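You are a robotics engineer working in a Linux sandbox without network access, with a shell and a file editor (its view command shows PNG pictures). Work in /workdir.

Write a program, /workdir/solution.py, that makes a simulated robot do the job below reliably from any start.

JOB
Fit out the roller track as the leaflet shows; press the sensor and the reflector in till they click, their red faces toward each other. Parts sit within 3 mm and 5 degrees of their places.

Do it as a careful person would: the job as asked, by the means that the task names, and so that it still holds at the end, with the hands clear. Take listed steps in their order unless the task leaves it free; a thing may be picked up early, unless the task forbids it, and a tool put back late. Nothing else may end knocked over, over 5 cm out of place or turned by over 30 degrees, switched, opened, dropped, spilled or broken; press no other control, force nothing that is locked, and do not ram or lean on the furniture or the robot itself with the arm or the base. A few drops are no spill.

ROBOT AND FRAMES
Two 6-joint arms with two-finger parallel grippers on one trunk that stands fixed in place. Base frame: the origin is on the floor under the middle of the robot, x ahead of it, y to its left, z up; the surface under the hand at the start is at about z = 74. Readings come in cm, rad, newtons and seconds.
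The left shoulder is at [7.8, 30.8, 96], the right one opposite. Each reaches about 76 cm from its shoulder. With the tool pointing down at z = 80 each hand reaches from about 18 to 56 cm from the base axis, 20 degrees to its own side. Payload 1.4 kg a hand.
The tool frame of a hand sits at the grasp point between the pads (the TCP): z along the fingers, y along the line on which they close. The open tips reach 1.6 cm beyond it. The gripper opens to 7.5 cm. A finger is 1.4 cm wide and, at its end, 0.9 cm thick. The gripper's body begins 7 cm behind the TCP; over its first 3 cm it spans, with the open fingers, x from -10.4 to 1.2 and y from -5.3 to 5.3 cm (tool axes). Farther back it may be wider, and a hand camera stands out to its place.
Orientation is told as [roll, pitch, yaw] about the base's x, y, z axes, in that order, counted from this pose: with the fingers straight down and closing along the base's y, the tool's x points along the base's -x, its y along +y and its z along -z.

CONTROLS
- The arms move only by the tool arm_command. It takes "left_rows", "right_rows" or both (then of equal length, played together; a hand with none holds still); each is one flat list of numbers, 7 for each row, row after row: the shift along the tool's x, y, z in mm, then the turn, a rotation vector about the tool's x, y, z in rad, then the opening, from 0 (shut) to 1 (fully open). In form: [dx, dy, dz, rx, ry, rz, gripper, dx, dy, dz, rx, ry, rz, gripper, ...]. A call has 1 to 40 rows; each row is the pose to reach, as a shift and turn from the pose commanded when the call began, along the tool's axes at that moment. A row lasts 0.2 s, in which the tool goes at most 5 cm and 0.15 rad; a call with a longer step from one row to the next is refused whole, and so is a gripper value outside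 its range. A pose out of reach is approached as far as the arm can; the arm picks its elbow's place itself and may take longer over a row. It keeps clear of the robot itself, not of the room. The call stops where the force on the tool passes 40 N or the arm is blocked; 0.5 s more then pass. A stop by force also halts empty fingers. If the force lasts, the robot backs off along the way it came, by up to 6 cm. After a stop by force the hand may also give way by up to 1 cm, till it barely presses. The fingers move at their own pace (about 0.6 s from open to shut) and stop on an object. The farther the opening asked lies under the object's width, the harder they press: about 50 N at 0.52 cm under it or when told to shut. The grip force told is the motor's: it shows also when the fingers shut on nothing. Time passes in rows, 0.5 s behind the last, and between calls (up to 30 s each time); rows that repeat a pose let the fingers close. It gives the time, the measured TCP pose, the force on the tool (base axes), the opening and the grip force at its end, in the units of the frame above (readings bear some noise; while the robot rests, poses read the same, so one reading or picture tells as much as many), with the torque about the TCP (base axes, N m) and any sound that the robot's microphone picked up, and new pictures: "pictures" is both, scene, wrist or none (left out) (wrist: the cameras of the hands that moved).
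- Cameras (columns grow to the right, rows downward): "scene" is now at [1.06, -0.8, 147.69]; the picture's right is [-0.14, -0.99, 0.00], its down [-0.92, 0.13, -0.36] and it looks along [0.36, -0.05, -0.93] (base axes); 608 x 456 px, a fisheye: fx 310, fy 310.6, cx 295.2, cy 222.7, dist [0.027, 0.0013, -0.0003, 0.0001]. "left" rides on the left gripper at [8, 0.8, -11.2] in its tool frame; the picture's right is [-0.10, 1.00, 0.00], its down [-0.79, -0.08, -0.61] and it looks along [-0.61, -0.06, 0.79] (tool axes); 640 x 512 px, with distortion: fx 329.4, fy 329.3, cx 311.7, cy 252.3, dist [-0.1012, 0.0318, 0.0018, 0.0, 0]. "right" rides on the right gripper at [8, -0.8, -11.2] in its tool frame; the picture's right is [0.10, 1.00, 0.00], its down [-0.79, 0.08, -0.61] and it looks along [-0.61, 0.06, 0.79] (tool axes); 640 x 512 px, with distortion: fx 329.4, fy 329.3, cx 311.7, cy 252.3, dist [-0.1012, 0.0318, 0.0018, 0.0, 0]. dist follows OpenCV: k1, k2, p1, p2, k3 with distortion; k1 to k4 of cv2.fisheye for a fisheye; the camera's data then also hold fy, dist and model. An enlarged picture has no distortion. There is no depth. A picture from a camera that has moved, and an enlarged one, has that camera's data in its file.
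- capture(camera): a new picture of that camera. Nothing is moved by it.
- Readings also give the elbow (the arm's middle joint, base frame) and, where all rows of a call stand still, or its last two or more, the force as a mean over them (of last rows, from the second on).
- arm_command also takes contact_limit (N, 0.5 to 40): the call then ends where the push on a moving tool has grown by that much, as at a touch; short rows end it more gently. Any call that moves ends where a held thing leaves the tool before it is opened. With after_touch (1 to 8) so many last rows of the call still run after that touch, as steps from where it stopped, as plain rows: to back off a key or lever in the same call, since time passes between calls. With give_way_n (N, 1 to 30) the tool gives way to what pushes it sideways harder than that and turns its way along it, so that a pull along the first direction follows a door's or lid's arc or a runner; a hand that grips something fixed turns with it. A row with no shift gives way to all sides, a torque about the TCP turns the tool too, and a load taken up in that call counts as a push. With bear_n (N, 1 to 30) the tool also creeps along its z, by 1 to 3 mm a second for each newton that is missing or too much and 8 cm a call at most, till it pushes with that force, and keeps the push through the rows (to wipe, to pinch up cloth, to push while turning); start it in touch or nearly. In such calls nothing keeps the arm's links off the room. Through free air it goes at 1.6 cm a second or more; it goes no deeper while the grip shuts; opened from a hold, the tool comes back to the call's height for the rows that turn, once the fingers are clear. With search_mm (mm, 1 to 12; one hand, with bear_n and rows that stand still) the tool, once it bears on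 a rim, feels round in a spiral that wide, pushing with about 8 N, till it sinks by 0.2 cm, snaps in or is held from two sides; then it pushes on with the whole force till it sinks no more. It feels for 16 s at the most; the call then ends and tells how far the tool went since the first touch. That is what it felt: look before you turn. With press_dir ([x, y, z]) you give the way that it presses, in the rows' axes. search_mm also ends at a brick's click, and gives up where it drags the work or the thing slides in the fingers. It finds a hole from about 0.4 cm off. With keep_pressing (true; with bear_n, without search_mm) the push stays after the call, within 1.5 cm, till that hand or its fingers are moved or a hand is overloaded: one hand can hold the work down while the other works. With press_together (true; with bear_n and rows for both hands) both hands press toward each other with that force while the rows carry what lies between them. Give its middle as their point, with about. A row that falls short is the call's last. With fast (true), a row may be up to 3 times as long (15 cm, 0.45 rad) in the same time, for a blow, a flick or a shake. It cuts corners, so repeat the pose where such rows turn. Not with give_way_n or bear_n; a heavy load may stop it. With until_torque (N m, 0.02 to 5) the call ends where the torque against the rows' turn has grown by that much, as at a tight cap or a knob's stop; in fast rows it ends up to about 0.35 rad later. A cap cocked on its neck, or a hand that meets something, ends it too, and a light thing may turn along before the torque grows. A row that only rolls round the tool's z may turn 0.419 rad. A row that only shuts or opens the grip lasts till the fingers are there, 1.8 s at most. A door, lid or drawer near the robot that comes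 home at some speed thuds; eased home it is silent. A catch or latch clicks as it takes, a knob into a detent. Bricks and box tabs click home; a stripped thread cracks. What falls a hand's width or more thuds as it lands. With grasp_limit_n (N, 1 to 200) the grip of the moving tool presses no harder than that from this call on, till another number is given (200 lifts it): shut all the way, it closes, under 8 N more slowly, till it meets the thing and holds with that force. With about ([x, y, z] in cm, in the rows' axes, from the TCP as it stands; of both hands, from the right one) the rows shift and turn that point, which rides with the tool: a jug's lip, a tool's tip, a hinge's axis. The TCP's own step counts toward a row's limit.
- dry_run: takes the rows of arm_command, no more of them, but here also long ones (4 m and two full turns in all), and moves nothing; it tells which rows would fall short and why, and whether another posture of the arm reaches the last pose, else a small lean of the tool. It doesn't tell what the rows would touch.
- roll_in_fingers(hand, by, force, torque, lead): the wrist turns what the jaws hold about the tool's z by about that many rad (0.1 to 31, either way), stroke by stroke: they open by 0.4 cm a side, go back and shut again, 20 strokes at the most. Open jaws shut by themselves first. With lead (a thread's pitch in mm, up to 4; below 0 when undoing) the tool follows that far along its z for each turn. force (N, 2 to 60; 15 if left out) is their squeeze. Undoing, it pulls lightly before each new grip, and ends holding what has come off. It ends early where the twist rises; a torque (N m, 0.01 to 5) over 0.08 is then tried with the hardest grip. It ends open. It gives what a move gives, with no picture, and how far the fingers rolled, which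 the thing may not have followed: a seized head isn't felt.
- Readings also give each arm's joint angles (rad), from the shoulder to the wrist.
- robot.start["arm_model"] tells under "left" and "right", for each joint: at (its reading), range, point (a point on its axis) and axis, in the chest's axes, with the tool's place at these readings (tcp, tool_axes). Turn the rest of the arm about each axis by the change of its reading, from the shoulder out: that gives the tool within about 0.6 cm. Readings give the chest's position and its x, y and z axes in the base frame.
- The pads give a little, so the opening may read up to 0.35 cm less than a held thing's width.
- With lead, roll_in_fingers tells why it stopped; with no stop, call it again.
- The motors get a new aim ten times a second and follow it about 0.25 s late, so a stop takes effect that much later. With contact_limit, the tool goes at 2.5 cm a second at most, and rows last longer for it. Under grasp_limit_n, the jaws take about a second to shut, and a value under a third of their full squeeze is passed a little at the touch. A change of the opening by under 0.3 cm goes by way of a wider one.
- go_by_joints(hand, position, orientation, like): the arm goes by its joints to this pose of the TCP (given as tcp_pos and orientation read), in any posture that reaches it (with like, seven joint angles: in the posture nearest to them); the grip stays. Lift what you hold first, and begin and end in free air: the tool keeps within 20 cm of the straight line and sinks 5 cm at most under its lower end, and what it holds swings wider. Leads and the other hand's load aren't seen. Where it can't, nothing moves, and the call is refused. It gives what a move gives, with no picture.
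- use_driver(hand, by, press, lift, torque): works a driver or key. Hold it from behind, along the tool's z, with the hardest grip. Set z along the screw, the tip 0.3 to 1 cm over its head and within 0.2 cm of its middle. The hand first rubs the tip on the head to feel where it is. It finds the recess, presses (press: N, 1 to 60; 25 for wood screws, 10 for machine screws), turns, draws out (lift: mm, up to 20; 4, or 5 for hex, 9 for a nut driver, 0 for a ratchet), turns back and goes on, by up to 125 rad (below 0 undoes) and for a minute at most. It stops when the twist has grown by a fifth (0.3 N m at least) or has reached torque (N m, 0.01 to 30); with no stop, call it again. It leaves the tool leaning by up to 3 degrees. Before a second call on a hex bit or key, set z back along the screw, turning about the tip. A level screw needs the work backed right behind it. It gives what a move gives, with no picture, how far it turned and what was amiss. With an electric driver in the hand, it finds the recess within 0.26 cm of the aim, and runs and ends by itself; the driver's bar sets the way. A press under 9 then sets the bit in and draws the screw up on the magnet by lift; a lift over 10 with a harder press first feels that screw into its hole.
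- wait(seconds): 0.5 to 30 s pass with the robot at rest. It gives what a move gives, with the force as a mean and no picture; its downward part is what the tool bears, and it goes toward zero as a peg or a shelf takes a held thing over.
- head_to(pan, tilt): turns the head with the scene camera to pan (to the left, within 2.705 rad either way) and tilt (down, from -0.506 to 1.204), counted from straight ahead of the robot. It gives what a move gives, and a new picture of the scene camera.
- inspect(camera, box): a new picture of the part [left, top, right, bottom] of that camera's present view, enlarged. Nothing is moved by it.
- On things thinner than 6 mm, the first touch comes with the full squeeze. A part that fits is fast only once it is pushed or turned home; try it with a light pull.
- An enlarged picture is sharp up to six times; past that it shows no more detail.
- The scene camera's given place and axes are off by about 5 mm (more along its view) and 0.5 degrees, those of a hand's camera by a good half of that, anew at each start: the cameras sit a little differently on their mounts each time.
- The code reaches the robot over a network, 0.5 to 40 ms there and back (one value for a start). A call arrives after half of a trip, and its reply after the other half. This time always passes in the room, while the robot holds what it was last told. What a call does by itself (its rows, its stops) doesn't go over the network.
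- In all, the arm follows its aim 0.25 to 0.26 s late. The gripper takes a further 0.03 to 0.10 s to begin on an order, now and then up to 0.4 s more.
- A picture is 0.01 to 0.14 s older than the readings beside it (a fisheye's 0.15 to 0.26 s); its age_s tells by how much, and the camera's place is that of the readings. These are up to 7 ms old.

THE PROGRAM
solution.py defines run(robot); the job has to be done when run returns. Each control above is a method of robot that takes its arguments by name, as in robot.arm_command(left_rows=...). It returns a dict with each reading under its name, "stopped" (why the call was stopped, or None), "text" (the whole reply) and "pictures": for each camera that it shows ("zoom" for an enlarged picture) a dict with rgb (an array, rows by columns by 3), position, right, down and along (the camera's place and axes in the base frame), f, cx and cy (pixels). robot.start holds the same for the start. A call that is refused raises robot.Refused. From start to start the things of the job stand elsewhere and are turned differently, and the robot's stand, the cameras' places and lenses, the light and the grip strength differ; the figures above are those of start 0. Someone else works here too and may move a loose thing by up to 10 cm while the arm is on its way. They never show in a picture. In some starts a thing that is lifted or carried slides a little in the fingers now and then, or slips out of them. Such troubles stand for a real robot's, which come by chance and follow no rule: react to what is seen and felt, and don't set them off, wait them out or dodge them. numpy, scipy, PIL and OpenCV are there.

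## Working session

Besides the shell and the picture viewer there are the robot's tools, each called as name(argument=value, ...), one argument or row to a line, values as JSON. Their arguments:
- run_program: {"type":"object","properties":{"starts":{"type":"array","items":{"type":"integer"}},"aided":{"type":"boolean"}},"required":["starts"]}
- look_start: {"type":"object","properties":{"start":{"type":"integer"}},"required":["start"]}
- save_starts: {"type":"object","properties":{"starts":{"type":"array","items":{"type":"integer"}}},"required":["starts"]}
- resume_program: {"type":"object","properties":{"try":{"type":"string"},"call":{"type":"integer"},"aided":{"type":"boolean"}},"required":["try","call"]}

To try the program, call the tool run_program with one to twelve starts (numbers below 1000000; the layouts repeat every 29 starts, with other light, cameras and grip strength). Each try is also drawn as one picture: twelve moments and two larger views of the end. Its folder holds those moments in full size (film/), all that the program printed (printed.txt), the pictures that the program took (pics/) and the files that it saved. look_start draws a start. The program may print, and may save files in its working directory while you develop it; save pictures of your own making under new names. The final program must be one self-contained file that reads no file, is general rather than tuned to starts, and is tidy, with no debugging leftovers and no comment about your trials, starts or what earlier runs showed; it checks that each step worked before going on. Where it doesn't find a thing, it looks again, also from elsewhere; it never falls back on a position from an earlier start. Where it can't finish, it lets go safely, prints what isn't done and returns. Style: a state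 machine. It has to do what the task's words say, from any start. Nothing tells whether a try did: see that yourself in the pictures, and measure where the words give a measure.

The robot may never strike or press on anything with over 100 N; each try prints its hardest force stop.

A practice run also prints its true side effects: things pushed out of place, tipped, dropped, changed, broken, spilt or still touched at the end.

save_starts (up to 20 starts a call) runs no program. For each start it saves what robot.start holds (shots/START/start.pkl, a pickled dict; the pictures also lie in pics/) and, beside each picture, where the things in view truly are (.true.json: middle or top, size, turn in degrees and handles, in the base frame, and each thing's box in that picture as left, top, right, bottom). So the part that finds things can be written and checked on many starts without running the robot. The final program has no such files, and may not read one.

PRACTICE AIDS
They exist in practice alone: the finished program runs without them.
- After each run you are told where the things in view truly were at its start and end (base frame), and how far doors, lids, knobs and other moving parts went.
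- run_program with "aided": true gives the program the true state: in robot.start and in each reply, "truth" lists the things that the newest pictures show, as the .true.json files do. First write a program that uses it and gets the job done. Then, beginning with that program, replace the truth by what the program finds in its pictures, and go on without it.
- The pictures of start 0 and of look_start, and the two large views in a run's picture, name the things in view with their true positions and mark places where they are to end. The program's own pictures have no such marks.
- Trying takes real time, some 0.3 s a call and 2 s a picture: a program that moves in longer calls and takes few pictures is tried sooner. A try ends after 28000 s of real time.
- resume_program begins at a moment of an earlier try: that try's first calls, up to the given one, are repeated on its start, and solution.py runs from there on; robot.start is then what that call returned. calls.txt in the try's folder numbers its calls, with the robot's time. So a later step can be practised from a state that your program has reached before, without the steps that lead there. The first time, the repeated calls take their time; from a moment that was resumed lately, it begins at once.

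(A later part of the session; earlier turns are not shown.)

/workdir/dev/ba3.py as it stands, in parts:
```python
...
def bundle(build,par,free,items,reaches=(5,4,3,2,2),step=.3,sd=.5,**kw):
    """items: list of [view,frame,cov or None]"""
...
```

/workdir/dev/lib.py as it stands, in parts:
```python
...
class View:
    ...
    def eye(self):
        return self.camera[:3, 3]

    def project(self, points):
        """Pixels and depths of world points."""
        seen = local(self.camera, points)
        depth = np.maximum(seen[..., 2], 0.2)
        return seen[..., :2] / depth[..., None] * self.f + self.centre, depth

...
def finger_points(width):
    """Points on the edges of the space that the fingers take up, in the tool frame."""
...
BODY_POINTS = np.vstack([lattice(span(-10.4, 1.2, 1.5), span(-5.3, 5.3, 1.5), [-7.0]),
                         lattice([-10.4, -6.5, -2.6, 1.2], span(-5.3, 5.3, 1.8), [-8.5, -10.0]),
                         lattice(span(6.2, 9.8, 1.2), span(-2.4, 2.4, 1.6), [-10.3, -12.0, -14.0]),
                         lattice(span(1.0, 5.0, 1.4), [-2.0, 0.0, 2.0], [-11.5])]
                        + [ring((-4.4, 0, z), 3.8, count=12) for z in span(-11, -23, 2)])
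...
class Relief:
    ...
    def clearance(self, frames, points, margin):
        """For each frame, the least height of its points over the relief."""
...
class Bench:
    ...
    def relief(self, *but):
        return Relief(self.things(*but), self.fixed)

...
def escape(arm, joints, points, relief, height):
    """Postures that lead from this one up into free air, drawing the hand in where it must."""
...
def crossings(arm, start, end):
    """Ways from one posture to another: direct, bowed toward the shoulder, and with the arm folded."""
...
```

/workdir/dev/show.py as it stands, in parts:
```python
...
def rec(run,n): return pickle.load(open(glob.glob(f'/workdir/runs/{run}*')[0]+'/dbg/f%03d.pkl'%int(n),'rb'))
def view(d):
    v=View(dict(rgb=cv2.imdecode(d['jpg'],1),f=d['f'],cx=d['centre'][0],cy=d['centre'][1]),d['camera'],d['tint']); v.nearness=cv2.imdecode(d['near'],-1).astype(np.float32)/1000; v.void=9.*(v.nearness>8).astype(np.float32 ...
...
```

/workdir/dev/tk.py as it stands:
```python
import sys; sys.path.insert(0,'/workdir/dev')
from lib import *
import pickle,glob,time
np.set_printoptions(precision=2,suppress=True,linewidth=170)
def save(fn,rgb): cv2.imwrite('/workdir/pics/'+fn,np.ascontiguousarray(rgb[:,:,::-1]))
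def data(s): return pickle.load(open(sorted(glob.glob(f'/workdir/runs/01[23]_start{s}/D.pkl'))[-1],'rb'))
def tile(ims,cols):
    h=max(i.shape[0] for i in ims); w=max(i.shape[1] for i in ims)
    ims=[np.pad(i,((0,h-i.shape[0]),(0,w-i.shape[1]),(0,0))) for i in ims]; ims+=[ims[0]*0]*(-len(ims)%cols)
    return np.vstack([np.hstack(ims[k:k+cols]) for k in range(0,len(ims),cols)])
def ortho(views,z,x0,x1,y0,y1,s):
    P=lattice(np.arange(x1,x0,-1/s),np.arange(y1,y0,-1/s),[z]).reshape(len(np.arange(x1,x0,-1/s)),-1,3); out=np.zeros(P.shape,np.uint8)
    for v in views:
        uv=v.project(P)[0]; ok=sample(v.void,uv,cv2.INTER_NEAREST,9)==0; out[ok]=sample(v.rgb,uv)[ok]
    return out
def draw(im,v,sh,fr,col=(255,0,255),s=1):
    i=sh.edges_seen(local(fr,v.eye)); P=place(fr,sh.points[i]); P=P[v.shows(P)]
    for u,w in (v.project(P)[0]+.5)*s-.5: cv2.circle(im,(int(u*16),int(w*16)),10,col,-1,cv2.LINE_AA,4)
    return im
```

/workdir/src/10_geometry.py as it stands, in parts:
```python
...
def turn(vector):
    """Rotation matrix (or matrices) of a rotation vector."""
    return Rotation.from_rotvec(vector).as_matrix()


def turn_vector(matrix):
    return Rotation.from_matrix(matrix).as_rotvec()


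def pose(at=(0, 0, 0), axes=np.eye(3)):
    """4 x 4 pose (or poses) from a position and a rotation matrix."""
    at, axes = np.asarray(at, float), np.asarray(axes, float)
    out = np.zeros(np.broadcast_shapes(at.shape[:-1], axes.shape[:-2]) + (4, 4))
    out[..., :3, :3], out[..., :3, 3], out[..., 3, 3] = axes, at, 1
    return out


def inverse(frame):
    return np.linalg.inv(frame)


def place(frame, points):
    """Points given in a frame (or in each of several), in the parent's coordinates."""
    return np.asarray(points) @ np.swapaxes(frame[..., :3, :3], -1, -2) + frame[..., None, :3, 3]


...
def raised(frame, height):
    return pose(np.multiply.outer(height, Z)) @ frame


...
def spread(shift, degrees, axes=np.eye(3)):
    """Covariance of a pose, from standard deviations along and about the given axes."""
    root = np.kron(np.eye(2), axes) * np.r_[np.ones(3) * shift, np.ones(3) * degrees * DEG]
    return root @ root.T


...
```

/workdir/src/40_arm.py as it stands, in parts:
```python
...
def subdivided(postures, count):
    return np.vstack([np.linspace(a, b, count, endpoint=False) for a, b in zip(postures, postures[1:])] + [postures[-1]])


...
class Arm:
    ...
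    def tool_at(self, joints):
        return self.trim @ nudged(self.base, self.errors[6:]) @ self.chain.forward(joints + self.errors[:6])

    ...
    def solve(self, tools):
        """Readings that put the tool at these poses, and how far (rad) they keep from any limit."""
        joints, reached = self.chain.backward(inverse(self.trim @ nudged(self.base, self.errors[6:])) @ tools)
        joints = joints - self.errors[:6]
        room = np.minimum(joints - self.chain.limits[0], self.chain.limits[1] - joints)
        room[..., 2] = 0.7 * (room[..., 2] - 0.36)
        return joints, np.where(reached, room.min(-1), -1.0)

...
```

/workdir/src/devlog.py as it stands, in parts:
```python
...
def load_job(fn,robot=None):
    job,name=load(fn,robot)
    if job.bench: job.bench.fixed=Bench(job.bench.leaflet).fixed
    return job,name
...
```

View /workdir/pics/show.png

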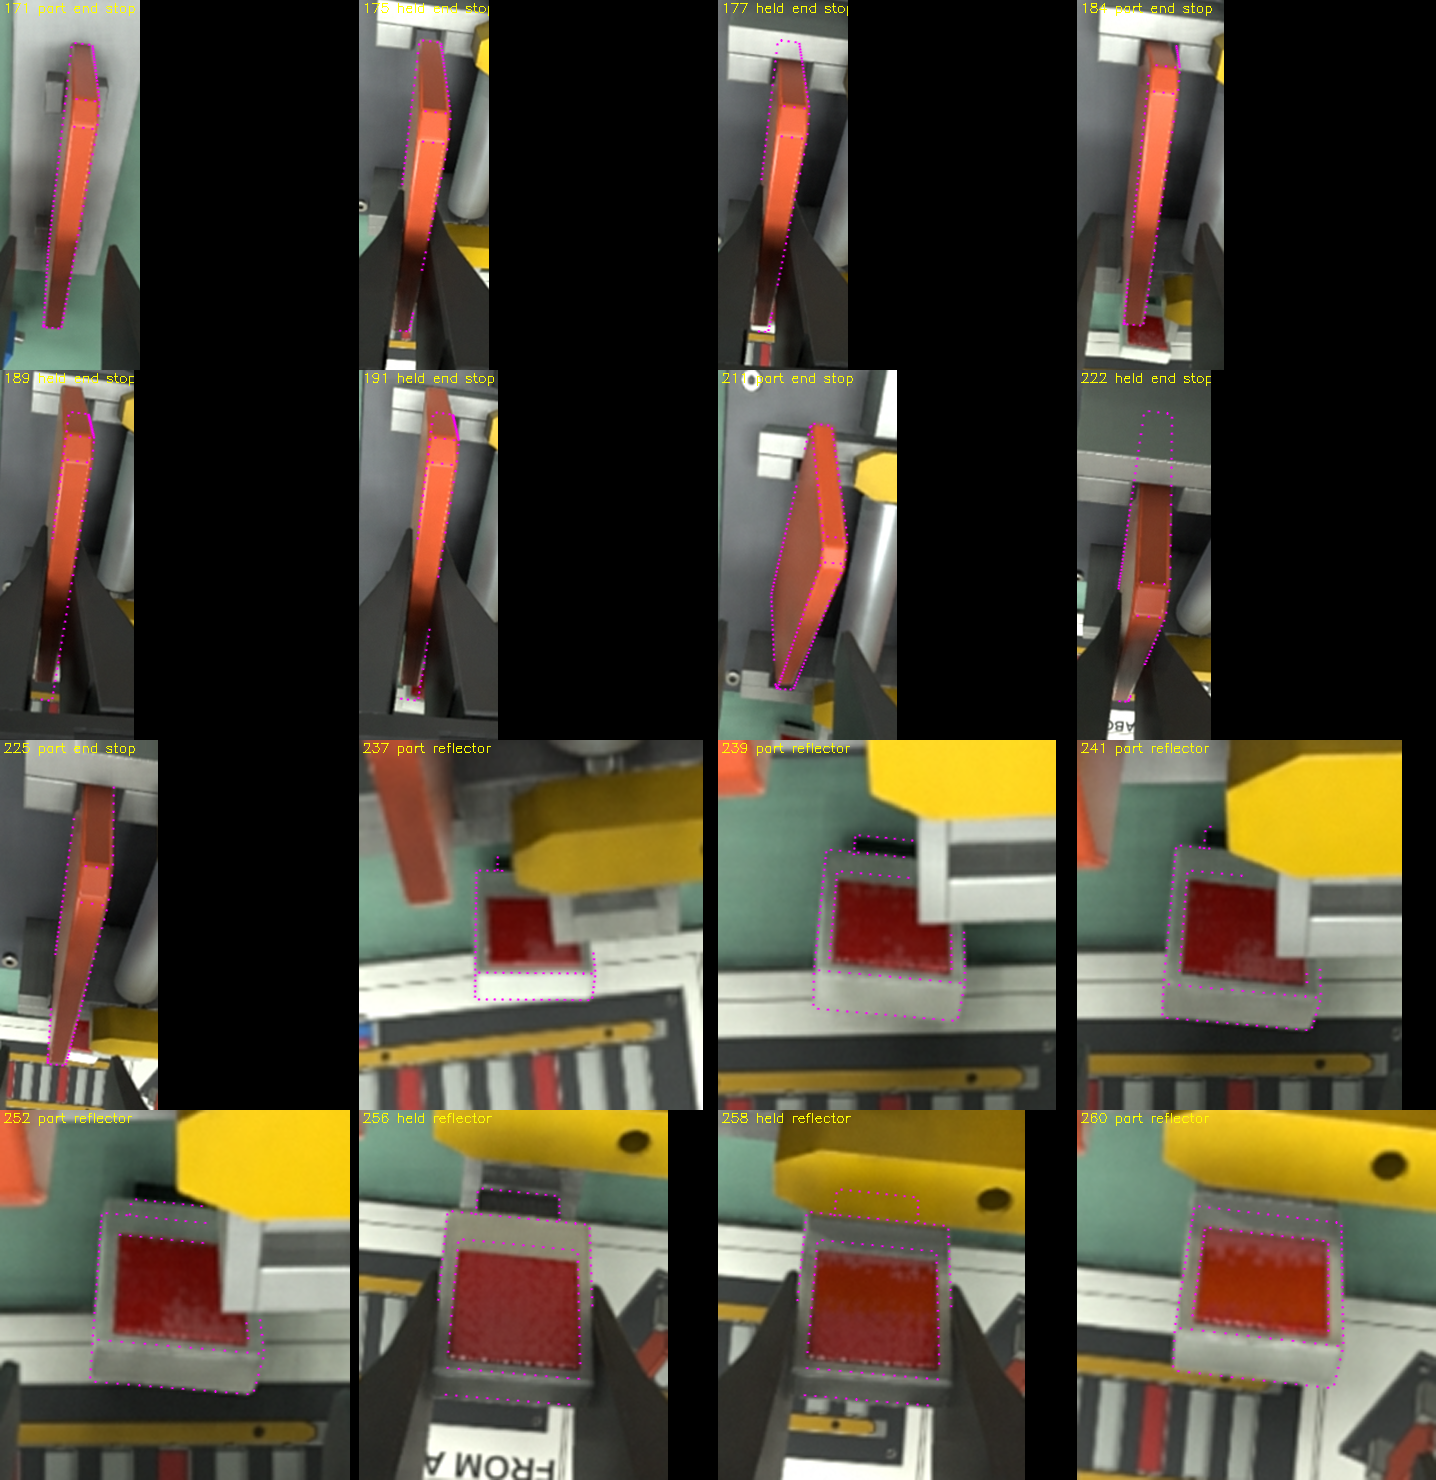

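```bash
cd /workdir
grep -E "MOVE|# (SET|PREC|GIVE|placed|at grip)|heard|stopped|Error" runs/020_start6/log.txt | cut -c1-170; tail -32 runs/020_start6/log.txt | cut -c1-170; cat dev/ba3.py
```

```text
  MOVE brake roller right from [-0.1 -4.1 1.9] to [0.0 -6.7 4.5] cost 4.6 tilt 22/22 spin 0 pad [0.8 0.0] depth 1.10 gap 0.50/1.30
  # at grip [0.06 0.03 -0.12][0.3 0.0 0.0]
  # placed [-0.17 0.02 -0.07][-0.0 -0.3 0.3]
  MOVE brake roller left from [-6.0 33.1 1.7] to [0.0 5.3 4.5] cost 0.9 tilt 15/15 spin 0 pad [0.0 0.0] depth 0.95 gap 1.30/1.30
  # at grip [-0.05 0.01 -0.10][-0.3 0.2 -0.1]
  # SETBACK the grip on the brake roller missed
  MOVE brake roller left from [-6.0 33.1 1.7] to [0.0 5.3 4.5] cost 0.7 tilt 7/7 spin 0 pad [0.0 0.0] depth 0.80 gap 1.30/1.30
  # PRECAUTION ('new grip', <lib.Part object at 0x7fc92242f380>)
  MOVE brake roller left from [-6.0 33.0 1.8] to [0.0 5.3 4.5] cost 1.1 tilt 15/15 spin 0 pad [0.0 0.0] depth 0.95 gap 1.30/1.30
  # at grip [-0.06 0.01 -0.08][-0.0 0.1 0.1]
  # placed [0.03 -0.00 -0.21][-0.0 -0.7 0.5]
  MOVE steel roller right from [-13.3 16.0 1.1] to [0.0 -10.7 4.5] cost 1.0 tilt 6/7 spin 0 pad [0.0 0.0] depth 0.95 gap 1.30/0.50
  # at grip [-0.00 -0.06 -0.06][-0.1 -0.1 0.1]
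  # placed [-0.08 0.03 -0.07][-0.0 -0.6 0.1]
  MOVE steel roller left from [3.4 44.9 1.5] to [0.0 -2.7 4.5] cost 1.3 tilt 9/15 spin 0 pad [0.0 0.0] depth 1.10 gap 1.30/0.50
  # at grip [-0.16 -0.10 -0.07][-0.1 0.1 -0.4]
  # placed [0.03 0.04 -0.26][-0.0 -0.9 0.1]
  MOVE steel roller left from [20.4 29.8 1.2] to [0.0 1.3 4.5] cost 3.4 tilt 17/15 spin 6 pad [-0.0 0.0] depth 1.25 gap 1.30/0.50
  # at grip [0.00 -0.09 -0.12][0.1 0.1 -0.1]
  # placed [0.03 0.05 -0.33][-0.0 -1.2 0.1]
  MOVE steel roller left from [-1.2 21.1 1.1] to [0.0 9.3 4.5] cost 4.1 tilt 15/15 spin 6 pad [-0.0 0.0] depth 1.25 gap 0.50/0.50
  # at grip [0.07 -0.00 0.05][-0.3 -0.2 0.0]
  # placed [-0.00 0.04 -0.30][-0.0 -1.2 0.2]
  MOVE steel roller left from [-6.7 49.8 1.0] to [0.0 13.3 4.5] cost 12.4 tilt 29/29 spin 6 pad [3.3 0.0] depth 1.75 gap 0.25/0.50
  # at grip [0.07 0.06 0.02][0.2 -0.3 0.2]
  # placed [-0.01 0.02 -0.21][-0.0 -0.7 0.2]
  MOVE side guide right from [10.9 -27.3 1.0] to [5.2 1.3 6.4] cost 0.5 tilt 7/7 spin 0 pad [0.0 -4.2] depth 1.05 gap 1.30/1.30
  # at grip [-0.03 -0.04 0.03][-0.3 -0.0 0.0]
  # GIVE UP there is no way to carry the side guide
  f116 locate e0.72 p1.00 s0.20 at[-0.10 0.09 -0.03][-0.1 -0.1 0.2] sd[0.023 0.014 0.039]
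  f117 part side guide e0.79 p0.97 s0.88 at[10.99 -27.32 0.88][0.2 -0.2 91.9] sd[0.065 0.011 0.125]
  f118 part side guide e0.60 p0.98 s0.44 at[2.28 -32.85 0.86][-0.2 0.8 93.7] sd[0.168 0.027 0.109]
  f119 part end stop e0.69 p0.93 s1.00 at[10.14 -38.62 3.44][-0.6 -0.2 0.2] sd[0.043 0.038 0.058]
== grasp call 327 t 628 real 671
  c328 r n6  at[6.70 -27.42 4.95] lag[-0.11 0.08 -0.29] w4.23 F[-4 -1 1] 
  f120 locate e0.64 p1.00 s0.18 at[0.05 0.03 -0.05][-0.1 -0.0 -0.1] sd[0.024 0.015 0.039]
  f121 part side guide e0.56 p0.97 s0.87 at[11.02 -27.33 0.82][0.1 -0.2 92.0] sd[0.047 0.024 0.065]
  c330 r n6  at[6.77 -27.47 4.41] lag[-0.19 0.07 -0.37] w4.23 F[1 -0 1] 
  c331 r n6  at[6.71 -27.47 3.75] lag[-0.19 0.05 -0.31] w4.23 F[-0 -0 1] 
  c332 r n6  at[6.76 -27.44 3.15] lag[-0.26 0.01 -0.31] w4.23 F[1 -0 2] 
  c333 r n6  at[6.63 -27.51 2.82] lag[-0.18 0.04 -0.28] w4.23 F[2 -1 0] 
  c334 r n6  at[6.59 -27.48 2.48] lag[-0.11 0.02 -0.25] w4.23 F[-2 -1 0] 
  c335 r n6  at[6.52 -27.52 2.15] lag[0.02 0.05 -0.21] w4.23 F[-0 -0 1] 
  c336 r n6  at[6.71 -27.45 1.83] lag[-0.08 0.00 -0.19] w4.23 F[0 0 0] 
  # at grip [-0.03 -0.04 0.03][-0.3 -0.0 0.0]
  c337 r n4  at[6.73 -27.47 1.82] lag[-0.10 0.02 -0.18] w1.49 F[-1 -0 1] 
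== carry call 337 t 646 real 686
  c338 r n7  at[6.31 -27.51 3.49] lag[0.32 0.06 0.65] w1.49 F[-1 1 -2] 
  # GIVE UP there is no way to carry the side guide
== give_up call 338 t 648 real 688
  c339 r n3  at[6.31 -27.49 5.03] lag[0.30 0.12 0.63] w1.49 F[0 1 -3] 
  c340 r n3  at[6.34 -27.48 5.00] lag[0.40 0.01 0.33] w1.49 F[-7 0 0] 
  c341 r n3  at[6.76 -27.44 3.92] lag[-0.02 -0.03 -0.10] w1.49 F[0 1 0] 
  c342 r n6  at[6.74 -27.43 3.41] lag[-0.02 -0.05 -0.19] w1.48 F[0 -0 0] 
  c343 r n6  at[6.73 -27.48 2.76] lag[-0.01 -0.03 -0.13] w1.48 F[1 0 0] 
  c344 r n6  at[6.66 -27.46 2.09] lag[0.06 -0.04 -0.06] w1.48 F[-1 -0 -0] 
  c345 r n3  at[6.67 -27.47 1.89] lag[0.10 -0.04 -0.13] w1.48 F[-1 -0 -0] 
  c346 r n4  at[6.83 -27.45 1.87] lag[-0.06 -0.06 -0.11] w4.15 F[2 0 0] 
  c347 r n13  at[6.71 -27.48 6.31] lag[0.06 -0.02 0.45] w4.15 F[-0 1 -2] 
== finish call 347 t 663 real 701
  c348 r n17  at[-34.86 -54.72 25.64] lag[-0.22 -0.11 0.08] w4.15 F[0 1 -2] 
# parametric shape fit with the new library: builder(params)->list of corner arrays
from tk import *
def coupled(V0,P):
    # express each point as an affine mix of its solid's edge end points
    out=[];off=0;E=[]
    for V in V0:
        H=ConvexHull(V); pl=H.equations[:,:3]
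        for f,t in enumerate(H.simplices):
            for c,o in enumerate(H.neighbors[f]):
                if o>f and pl[f]@pl[o]<.9999: E.append(np.delete(t,c)+off)
        off+=len(V)
    E=np.array(E);A=np.vstack(V0);a,b=A[E[:,0]],A[E[:,1]];d=b-a
    res=[]
    for p in P:
        t=np.clip(((p-a)*d).sum(1)/(d*d).sum(1),0,1); k=np.linalg.norm(a+t[:,None]*d-p,axis=1).argmin(); res.append((E[k,0],E[k,1],t[k]))
    r=np.array(res); return r[:,0].astype(int),r[:,1].astype(int),r[:,2:]
def bundle(build,par,free,items,reaches=(5,4,3,2,2),step=.3,sd=.5,**kw):
    """items: list of [view,frame,cov or None]"""
    p0=dict(par);par=dict(par)
    for R in reaches:
        V=[np.asarray(v,float) for v in build(par)]; sh=Shape([Solid(v,smooth=k in kw.get('smooth',())) for k,v in enumerate(V)],step); ia,ib,t=coupled(V,sh.points); A=np.vstack(V); dP=[]
        for k in free:
            q=dict(par);q[k]+=1e-3; B=(np.vstack(build(q))-A)/1e-3; dP.append(B[ia]*(1-t)+B[ib]*t)
        dP=np.array(dP); n=len(free); Hs=np.eye(n)/sd**2; g=np.array([p0[k]-par[k] for k in free])/sd**2; ms=[]
        for it in items:
            v,fr,cov=it[:3]
            if cov is not None:
                if len(it)==3: it.append(fr)
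                fr=it[1]=fit(v,sh,fr,cov,(R,R),it[3]).pose
            i=sh.edges_seen(local(fr,v.eye)); i=i[v.shows(place(fr,sh.points[i]))]
            if len(i)<8: continue
            P=place(fr,sh.points[i]); uv,nn=v.edge_normals(P,sh.directions[i]@fr[:3,:3].T); m,c=v.edges_near(uv,nn,R); dep=v.project(P)[1]
            w=sh.weights[i]*c*c/(c*c+25)/(1+(m/(.25*R))**2); pull=np.c_[nn*v.f,-((uv-v.centre)*nn).sum(1)]@v.camera[:3,:3].T/dep[:,None]
            J=np.einsum('kij,ij->ik',dP[:,i],pull@fr[:3,:3]); Hs+=J.T@(w[:,None]*J); g+=J.T@(w*m); ms.append(np.abs(m[c>3]))
            if cov is not None:
                K=np.c_[pull,np.cross(P-fr[:3,3],pull)]; Pi=np.linalg.inv(cov); Hk=np.linalg.inv(K.T@(w[:,None]*K)+Pi); C=J.T@(w[:,None]*K)
                Hs-=C@Hk@C.T; g-=C@Hk@(K.T@(w*m)+Pi@gap(it[3],fr))
        d=np.linalg.solve(Hs,g)
        for k,x in zip(free,d): par[k]+=x
    print('med',np.median(np.concatenate(ms)).round(3),' '.join('%s=%.3f(%.3f)'%(k,par[k],s) for k,s in zip(free,np.sqrt(np.diag(np.linalg.inv(Hs))))))
    return par,sh
```

```bash
cd /workdir && cat > dev/t.py <<'E'
from tk import *
job,name=load_job(glob.glob('/workdir/runs/020_start6/dbg/s0338_give*')[0])
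m=job.move; arm=m.arm; part=m.part
goal=raised(m.target@inverse(arm.held),1.2+2.0); arm.trim=np.eye(4)
j,room=arm.solve(goal); print(arm.aim,j,room, job.bench.leaflet[:3,3])
load_=place(arm.held,part.kind.cloud[::3]); relief=job.bench.relief(part)
points=np.vstack([finger_points(1.5)[::2],BODY_POINTS,load_])
for h in (2.5,4.5,7,11):
    up,down=escape(arm,arm.aim,points,relief,h),escape(arm,j,points,relief,h)
    print(h,len(up),len(down),arm.tool_at(up[-1])[:3,3],arm.tool_at(down[-1])[:3,3])
    for across in crossings(arm,up[-1],down[-1]):
        tools=arm.tool_at(subdivided(across,42//(len(across)-1)))
        print('   ',relief.clearance(tools,points,2.0)[::3].round(0))
E
python dev/t.py
```

```text
[ 0.04  0.78  1.55  0.72  1.57 -0.01] [ 0.62  0.93  1.01  1.17  1.47 -0.96] 0.3659908142220003 [13.47 -1.99  0.04]
2.5 2 2 [  6.61 -27.37   5.66] [ 5.18 -2.98 12.1 ]
    [  4. -20. -20. -19. -17. -15. -13. -10.  -7.  -4.   0.   2.   3.   3.   3.]
    [  4. -18. -16. -14. -12. -10.  -8.  -5.  -2.   1.   2.   2.   3.   3.   3.]
    [  4. -16. -12.  -9.  -7.  -5.  -2.   0.   1.   1.   2.   2.   3.   3.   3.]
    [  4. -14.  -7.  -3.  -0.  -0.   0.   0.   1.   1.   3.   3.   4.   3.   3.]
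    [  4. -12.  -2.   0.  -0.  -0.  -0.  -0.   0.   2.   2.   2.   4.   3.   3.]
    [ 4. -8.  0. -1. -0. -0.  1.  1.  1.  1.  2.  2.  3.  4.  3.]
    [  4. -17. -13.  -9.  -4.   1.   7.  10.   9.   9.   8.   7.   6.   5.   3.]
    [  4. -14.  -7.   1.   9.  12.  15.  16.  15.  15.  13.  11.   9.   6.   3.]
4.5 3 3 [  6.61 -27.37   7.16] [ 5.18 -2.98 13.6 ]
    [  5. -18. -18. -17. -16. -14. -11.  -9.  -6.  -2.   2.   4.   4.   4.   5.]
    [  5. -17. -14. -12. -11.  -8.  -6.  -3.  -0.   3.   3.   4.   4.   5.   5.]
    [  5. -15. -11.  -8.  -6.  -3.  -1.   2.   2.   3.   3.   4.   4.   5.   5.]
    [  5. -12.  -6.  -2.   1.   1.   2.   2.   2.   3.   4.   5.   5.   5.   5.]
    [  5. -10.  -1.   2.   1.   1.   1.   2.   2.   4.   4.   4.   5.   5.   5.]
    [ 5. -7.  2.  1.  1.  1.  2.  3.  2.  3.  3.  4.  5.  5.  5.]
    [  5. -15. -12.  -8.  -3.   2.   8.  11.  10.  10.   9.   8.   7.   6.   5.]
    [  5. -12.  -5.   2.  10.  13.  15.  16.  16.  15.  14.  12.  10.   8.   5.]
7 5 5 [  6.61 -27.37  10.16] [ 5.18 -2.98 16.6 ]
    [  8. -15. -15. -14. -13. -11.  -9.  -6.  -3.   1.   5.   7.   7.   8.   8.]
    [  8. -14. -11. -10.  -8.  -6.  -3.  -1.   2.   6.   6.   7.   7.   8.   8.]
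    [  8. -12.  -8.  -5.  -3.  -0.   2.   5.   5.   6.   6.   7.   7.   8.   8.]
    [ 8. -9. -3.  1.  4.  4.  5.  5.  5.  6.  7.  8.  8.  8.  8.]
    [ 8. -7.  2.  5.  4.  4.  4.  5.  5.  7.  7.  7.  8.  8.  8.]
    [ 8. -4.  5.  4.  4.  4.  5.  6.  5.  6.  6.  7.  8.  9.  8.]
    [  8. -12.  -9.  -5.  -0.   4.  10.  13.  12.  12.  11.  11.  10.   9.   8.]
    [ 8. -9. -3.  4. 12. 13. 15. 16. 16. 16. 15. 14. 12. 10.  8.]
11 7 8 [  6.61 -27.37  13.16] [ 2.79 -4.47 21.1 ]
    [ 11. -12. -11. -10.  -8.  -5.  -3.   1.   4.   8.  10.  11.  11.  12.  13.]
    [ 11. -10.  -7.  -5.  -3.  -0.   3.   6.   9.  10.  10.  11.  11.  12.  13.]
    [11. -8. -4. -0.  2.  5.  8.  9.  9. 10. 10. 12. 12. 12. 13.]
    [11. -6.  1.  6.  8.  8.  8.  8.  9. 11. 11. 12. 13. 12. 13.]
    [11. -3.  6.  8.  8.  8.  8.  8. 10. 10. 10. 11. 12. 14. 13.]
    [11. -0.  8.  7.  8.  8.  9.  9.  9. 10. 10. 11. 12. 14. 13.]
    [11. -9. -6. -2.  3.  8. 13. 14. 14. 14. 14. 14. 13. 13. 13.]
    [11. -6. -0.  7. 14. 14. 16. 16. 16. 17. 17. 17. 16. 14. 13.]
```

```bash
cd /workdir && grep -n -B24 -A3 "grip on the brake" runs/020_start6/log.txt | cut -c1-190; grep -E "^==" runs/020_start4/log.txt | awk '{d[p]+=$8-r; c[p]+=$4-k; n[p]++; p=$2; r=$8; k=$4} END{for(s in d) print s,n[s],"real",d[s],"calls",c[s]}' | sort -k4 -n -r
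```

```text
95-  MOVE brake roller left from [-6.0 33.1 1.7] to [0.0 5.3 4.5] cost 0.9 tilt 15/15 spin 0 pad [0.0 0.0] depth 0.95 gap 1.30/1.30
96-== approach call 71 t 148 real 182
97-  c72 r n20  at[-34.99 -54.33 25.36] lag[-0.05 -0.07 0.29] w4.83 F[1 -2 -1] 
98-  c73 l n28  at[-5.86 33.50 9.79] lag[-0.10 -0.15 -0.14] w4.78 F[2 2 2] 
99-  f027 locate e0.62 p1.00 s0.39 at[-0.56 0.27 -0.82][1.0 0.6 -0.4] sd[0.017 0.013 0.032]
100-  f028 part brake roller e0.67 p0.96 s1.00 at[-5.98 33.01 1.60][-0.2 0.3 90.5] sd[0.011 0.063 0.102]
101-  f029 part steel roller e0.67 p0.68 s0.82 at[-1.27 21.20 1.19][-0.0 0.5 0.8] sd[0.024 0.113 0.086]
102-  f030 part steel roller e0.00 p0.00 s0.00 at[3.40 44.93 1.48][-2.4 5.3 48.5] sd[0.400 0.400 0.301]
103-  f031 part steel roller e0.00 p0.00 s0.00 at[-6.77 49.58 1.26][-0.1 0.0 160.2] sd[0.400 0.400 0.300]
104-== grasp call 74 t 160 real 192
105-  c75 l n6  at[-5.97 33.17 5.53] lag[-0.11 -0.05 -0.16] w4.78 F[-2 1 2] 
106-  f032 locate e0.55 p1.00 s0.30 at[0.07 0.04 -0.07][0.2 -0.1 0.1] sd[0.023 0.012 0.038]
107-  f033 part brake roller e0.70 p0.99 s1.00 at[-5.99 33.02 1.63][-0.1 0.1 90.5] sd[0.010 0.058 0.073]
108-  c77 l n6  at[-5.99 33.13 4.94] lag[-0.11 0.05 -0.17] w4.78 F[-0 1 1] 
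109-  c78 l n6  at[-6.01 33.22 4.28] lag[-0.09 0.04 -0.11] w4.78 F[-1 -1 2] 
110-  c79 l n5  at[-6.06 33.25 3.77] lag[-0.03 0.04 -0.14] w4.78 F[-0 0 1] 
111-  c80 l n6  at[-5.95 33.32 3.45] lag[-0.09 -0.02 -0.12] w4.78 F[-3 -1 2] 
112-  c81 l n6  at[-5.90 33.29 3.20] lag[-0.17 -0.01 -0.17] w4.78 F[0 0 1] 
113-  c82 l n6  at[-6.00 33.25 2.87] lag[-0.12 0.01 -0.13] w4.78 F[-0 0 1] 
114-  c83 l n6  at[-5.94 33.27 2.65] lag[-0.18 0.01 -0.21] w4.78 F[-0 -0 1] 
115-  # at grip [-0.05 0.01 -0.10][-0.3 0.2 -0.1]
116-  c84 l n4  at[-6.63 33.36 2.61] lag[0.51 -0.08 -0.18] w2.57 F[-2 -0 3] 
117-  c85 l n4  at[-7.46 33.24 2.69] lag[1.34 0.04 -0.25] w4.74 F[-1 0 5] 
118-  c86 l n8  at[-6.20 33.28 6.69] lag[0.08 0.01 0.24] w4.75 F[-1 0 -1] 
119:  # SETBACK the grip on the brake roller missed
120-== choose call 86 t 186 real 213
121-  MOVE brake roller left from [-6.0 33.1 1.7] to [0.0 5.3 4.5] cost 0.7 tilt 7/7 spin 0 pad [0.0 0.0] depth 0.80 gap 1.30/1.30
122-== approach call 86 t 186 real 213
align 19 real 344 calls 192
insert 18 real 311 calls 176
grasp 18 real 264 calls 176
approach 20 real 164 calls 47
carry 16 real 141 calls 64
survey 3 real 132 calls 31
verify 1 real 113 calls 34
look_around 3 real 111 calls 6
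release 16 real 74 calls 48
calibrate 3 real 63 calls 17
check 16 real 45 calls 16
choose 23 real 29 calls 0
tell_face 2 real 27 calls 4
find_track 1 real 16 calls 5
back_out 3 real 9 calls 3
set_down 1 real 7 calls 4
press 1 real 2 calls 1
 1 real 0 calls 0
```

```bash
cd /workdir && cat > dev/t.py <<'E'
from ba3 import *
from show import rec,view
def refl(p): return [box(p['hx'],p['hy'],(0,p['top'])),box((-p['gx'],-.4),p['gy'],(p['g0'],p['g1'])),box(.25,p['ty'],(-1.0,0))]
par=dict(hx=.5,hy=1.5,top=3.82,gx=.57,gy=1.22,g0=1.05,g1=3.55,ty=.9)
items=[]
ref=rec('020_start4',239)['pose']; yaw=turn_vector(ref[:3,:3])[2]
for n in (237,239,241,246,248,250,252):
    d=rec('020_start4',n); items.append([view(d),pose((11.25,-12.7,1.0),turn(Z*yaw)),spread([.3,.3,.06],[.3,.3,3])])
for n in (254,256):
    d=rec('020_start4',n); items.append([view(d),d['pose'],spread(.3,5)])
d=rec('020_start4',260); items.append([view(d),REFLECTOR.places[0],spread(.08,.8)])
import re
for run in ('017',):
  for l in open(glob.glob('/workdir/runs/%s*/log.txt'%run)[0]):
    m=re.match(r'  f(\d+) (part|held) reflector e(\S+)',l)
    if m and float(m[3])>.4: d=rec(run,m[1]); items.append([view(d),d['pose'],spread(.3,5)]); print(l[:110].strip())
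par,sh=bundle(refl,par,list(par),items,step=.2,smooth=(1,),reaches=(6,5,4,3,2,2))
for it in items: print(it[1][:3,3],turn_vector(it[1][:3,:3])/DEG)
ims=[]
for it in items[1:9:2]+items[9:]:
    v=it[0]; im=cv2.resize(v.rgb,None,fx=3,fy=3,interpolation=cv2.INTER_CUBIC); draw(im,v,sh,it[1],s=3); c=(v.project(place(it[1],np.array([[0,0,1.5]])))[0][0]*3).astype(int); ims.append(im[max(0,c[1]-190):c[1]+190,max(0,c[0]-170):c[0]+170])
save('show.png',tile(ims[:8],4))
E
python dev/t.py
```

```text
f071 part reflector e0.80 p0.67 s1.00 at[11.28 -12.73 0.98][0.8 0.1 -8.7] sd[0.032 0.068 0.111]
f073 part reflector e0.81 p0.66 s1.00 at[11.29 -12.74 0.97][0.5 0.0 -8.3] sd[0.015 0.069 0.100]
f075 held reflector e0.74 p0.58 s0.59 at[7.36 -10.66 9.46][0.6 -0.4 -0.3] sd[0.018 0.074 0.092]
f077 held reflector e0.79 p0.61 s0.59 at[7.47 -10.59 8.04][0.2 -0.3 0.0] sd[0.018 0.071 0.091]
f079 held reflector e0.72 p0.59 s0.58 at[7.43 -10.56 6.26][0.1 -0.0 0.3] sd[0.019 0.074 0.095]
f081 held reflector e0.73 p0.61 s0.58 at[7.42 -10.59 6.11][0.6 -0.7 0.5] sd[0.022 0.072 0.093]
f083 part reflector e0.80 p0.78 s1.00 at[7.39 -10.67 6.24][0.4 0.2 0.6] sd[0.016 0.069 0.111]
med 0.22 hx=0.510(0.005) hy=1.492(0.005) top=3.847(0.016) gx=0.547(0.007) gy=1.176(0.006) g0=1.118(0.016) g1=3.556(0.117) ty=0.867(0.011)
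[ 11.23 -12.79   1.  ] [ 0.02 -0.02 -7.39]
[ 11.31 -12.78   0.99] [ 0.01 -0.08 -7.94]
[ 11.2  -12.65   1.  ] [-0.01 -0.02 -7.88]
[ 11.29 -12.81   1.  ] [-0.01 -0.04 -8.22]
[ 11.31 -12.79   0.99] [-0.01 -0.14 -7.66]
[ 11.31 -12.79   0.98] [ 0.02 -0.15 -7.89]
[ 11.29 -12.78   1.03] [-0.01 -0.03 -6.88]
[  7.05 -10.91   9.52] [-0.09  4.13 -1.09]
[  7.12 -10.83   8.23] [-0.1   0.01  0.19]
[  7.43 -10.73   6.26] [ 0.01 -0.15  0.02]
[ 11.27 -12.65   0.81] [ 0.66  0.33 -8.54]
[ 11.29 -12.7    0.91] [ 0.25  0.08 -8.11]
[  7.35 -10.64   9.42] [ 0.2  -0.52  0.29]
[  7.46 -10.57   8.01] [-0.16 -0.41  0.83]
[  7.41 -10.55   6.23] [-0.26 -0.23  1.47]
[  7.4  -10.6    6.12] [ 0.27 -0.87  2.05]
[  7.38 -10.67   6.26] [0.48 0.34 0.86]
```

View /workdir/pics/show.png

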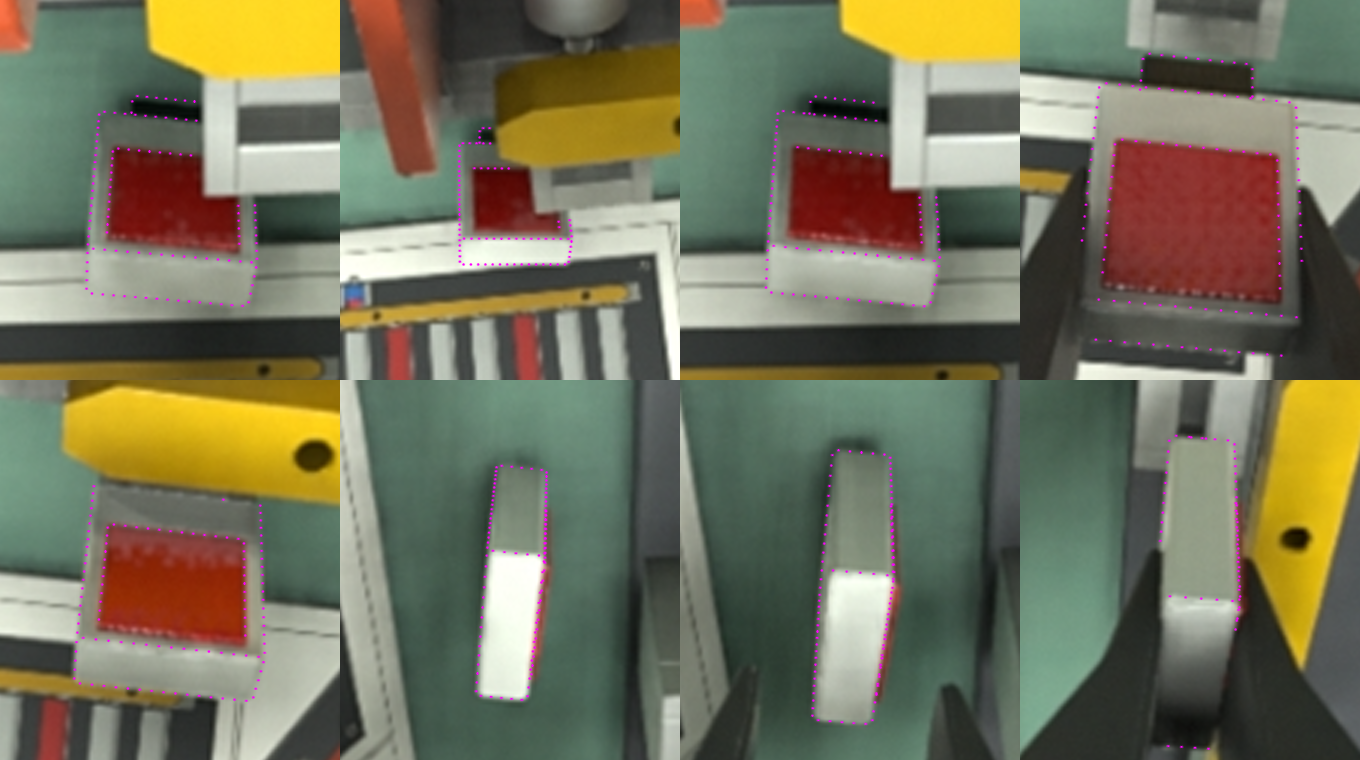

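```bash
cd /workdir && sed -i "s/gx=.57,gy=1.22,g0=1.05,g1=3.55/gx=.61,gy=1.19,g0=1.1,g1=3.5/; s/list(par),items,step=.2,smooth=(1,),reaches=(6,5,4,3,2,2)/[k for k in par if k!='gx'],items,step=.2,reaches=(4,3,2,2)/" dev/t.py && python dev/t.py | grep -A12 med; cp pics/show.png pics/show2.png; cat > dev/t2.py <<'E'
from show import *
import re
ims=[]
for run in ('017','020_start4'):
  for l in open(glob.glob('/workdir/runs/%s*/log.txt'%run)[0]):
    m=re.match(r'  f(\d+) (part|held) sensor e(\S+)',l)
    if m and float(m[3])>.5: print(run+':'+m[1],end=' ')
E
python dev/show.py 017 $(python dev/t2.py) -c -s370
```

```text
med 0.299 hx=0.529(0.004) hy=1.499(0.005) top=3.814(0.015) gy=1.173(0.006) g0=1.156(0.015) g1=3.531(0.018) ty=0.867(0.011)
[ 11.26 -12.8    1.  ] [ 0.03 -0.   -7.61]
[ 11.33 -12.79   0.98] [ 0.01 -0.12 -7.87]
[ 11.22 -12.67   1.  ] [ 0.   -0.04 -7.83]
[ 11.32 -12.82   1.01] [-0.01 -0.02 -8.  ]
[ 11.33 -12.8    0.98] [-0.02 -0.16 -7.55]
[ 11.33 -12.8    0.98] [ 0.   -0.18 -7.74]
[ 11.32 -12.78   1.02] [-0.02 -0.07 -7.14]
[  7.07 -10.91   9.49] [-0.05  5.41 -0.93]
[  7.13 -10.83   8.23] [-0.11  0.9   0.29]
[  7.46 -10.73   6.25] [-0.01  0.08 -0.07]
[ 11.29 -12.57   0.7 ] [ 0.62  0.32 -8.63]
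[ 11.28 -12.69   0.89] [ 0.05  0.64 -7.37]
```

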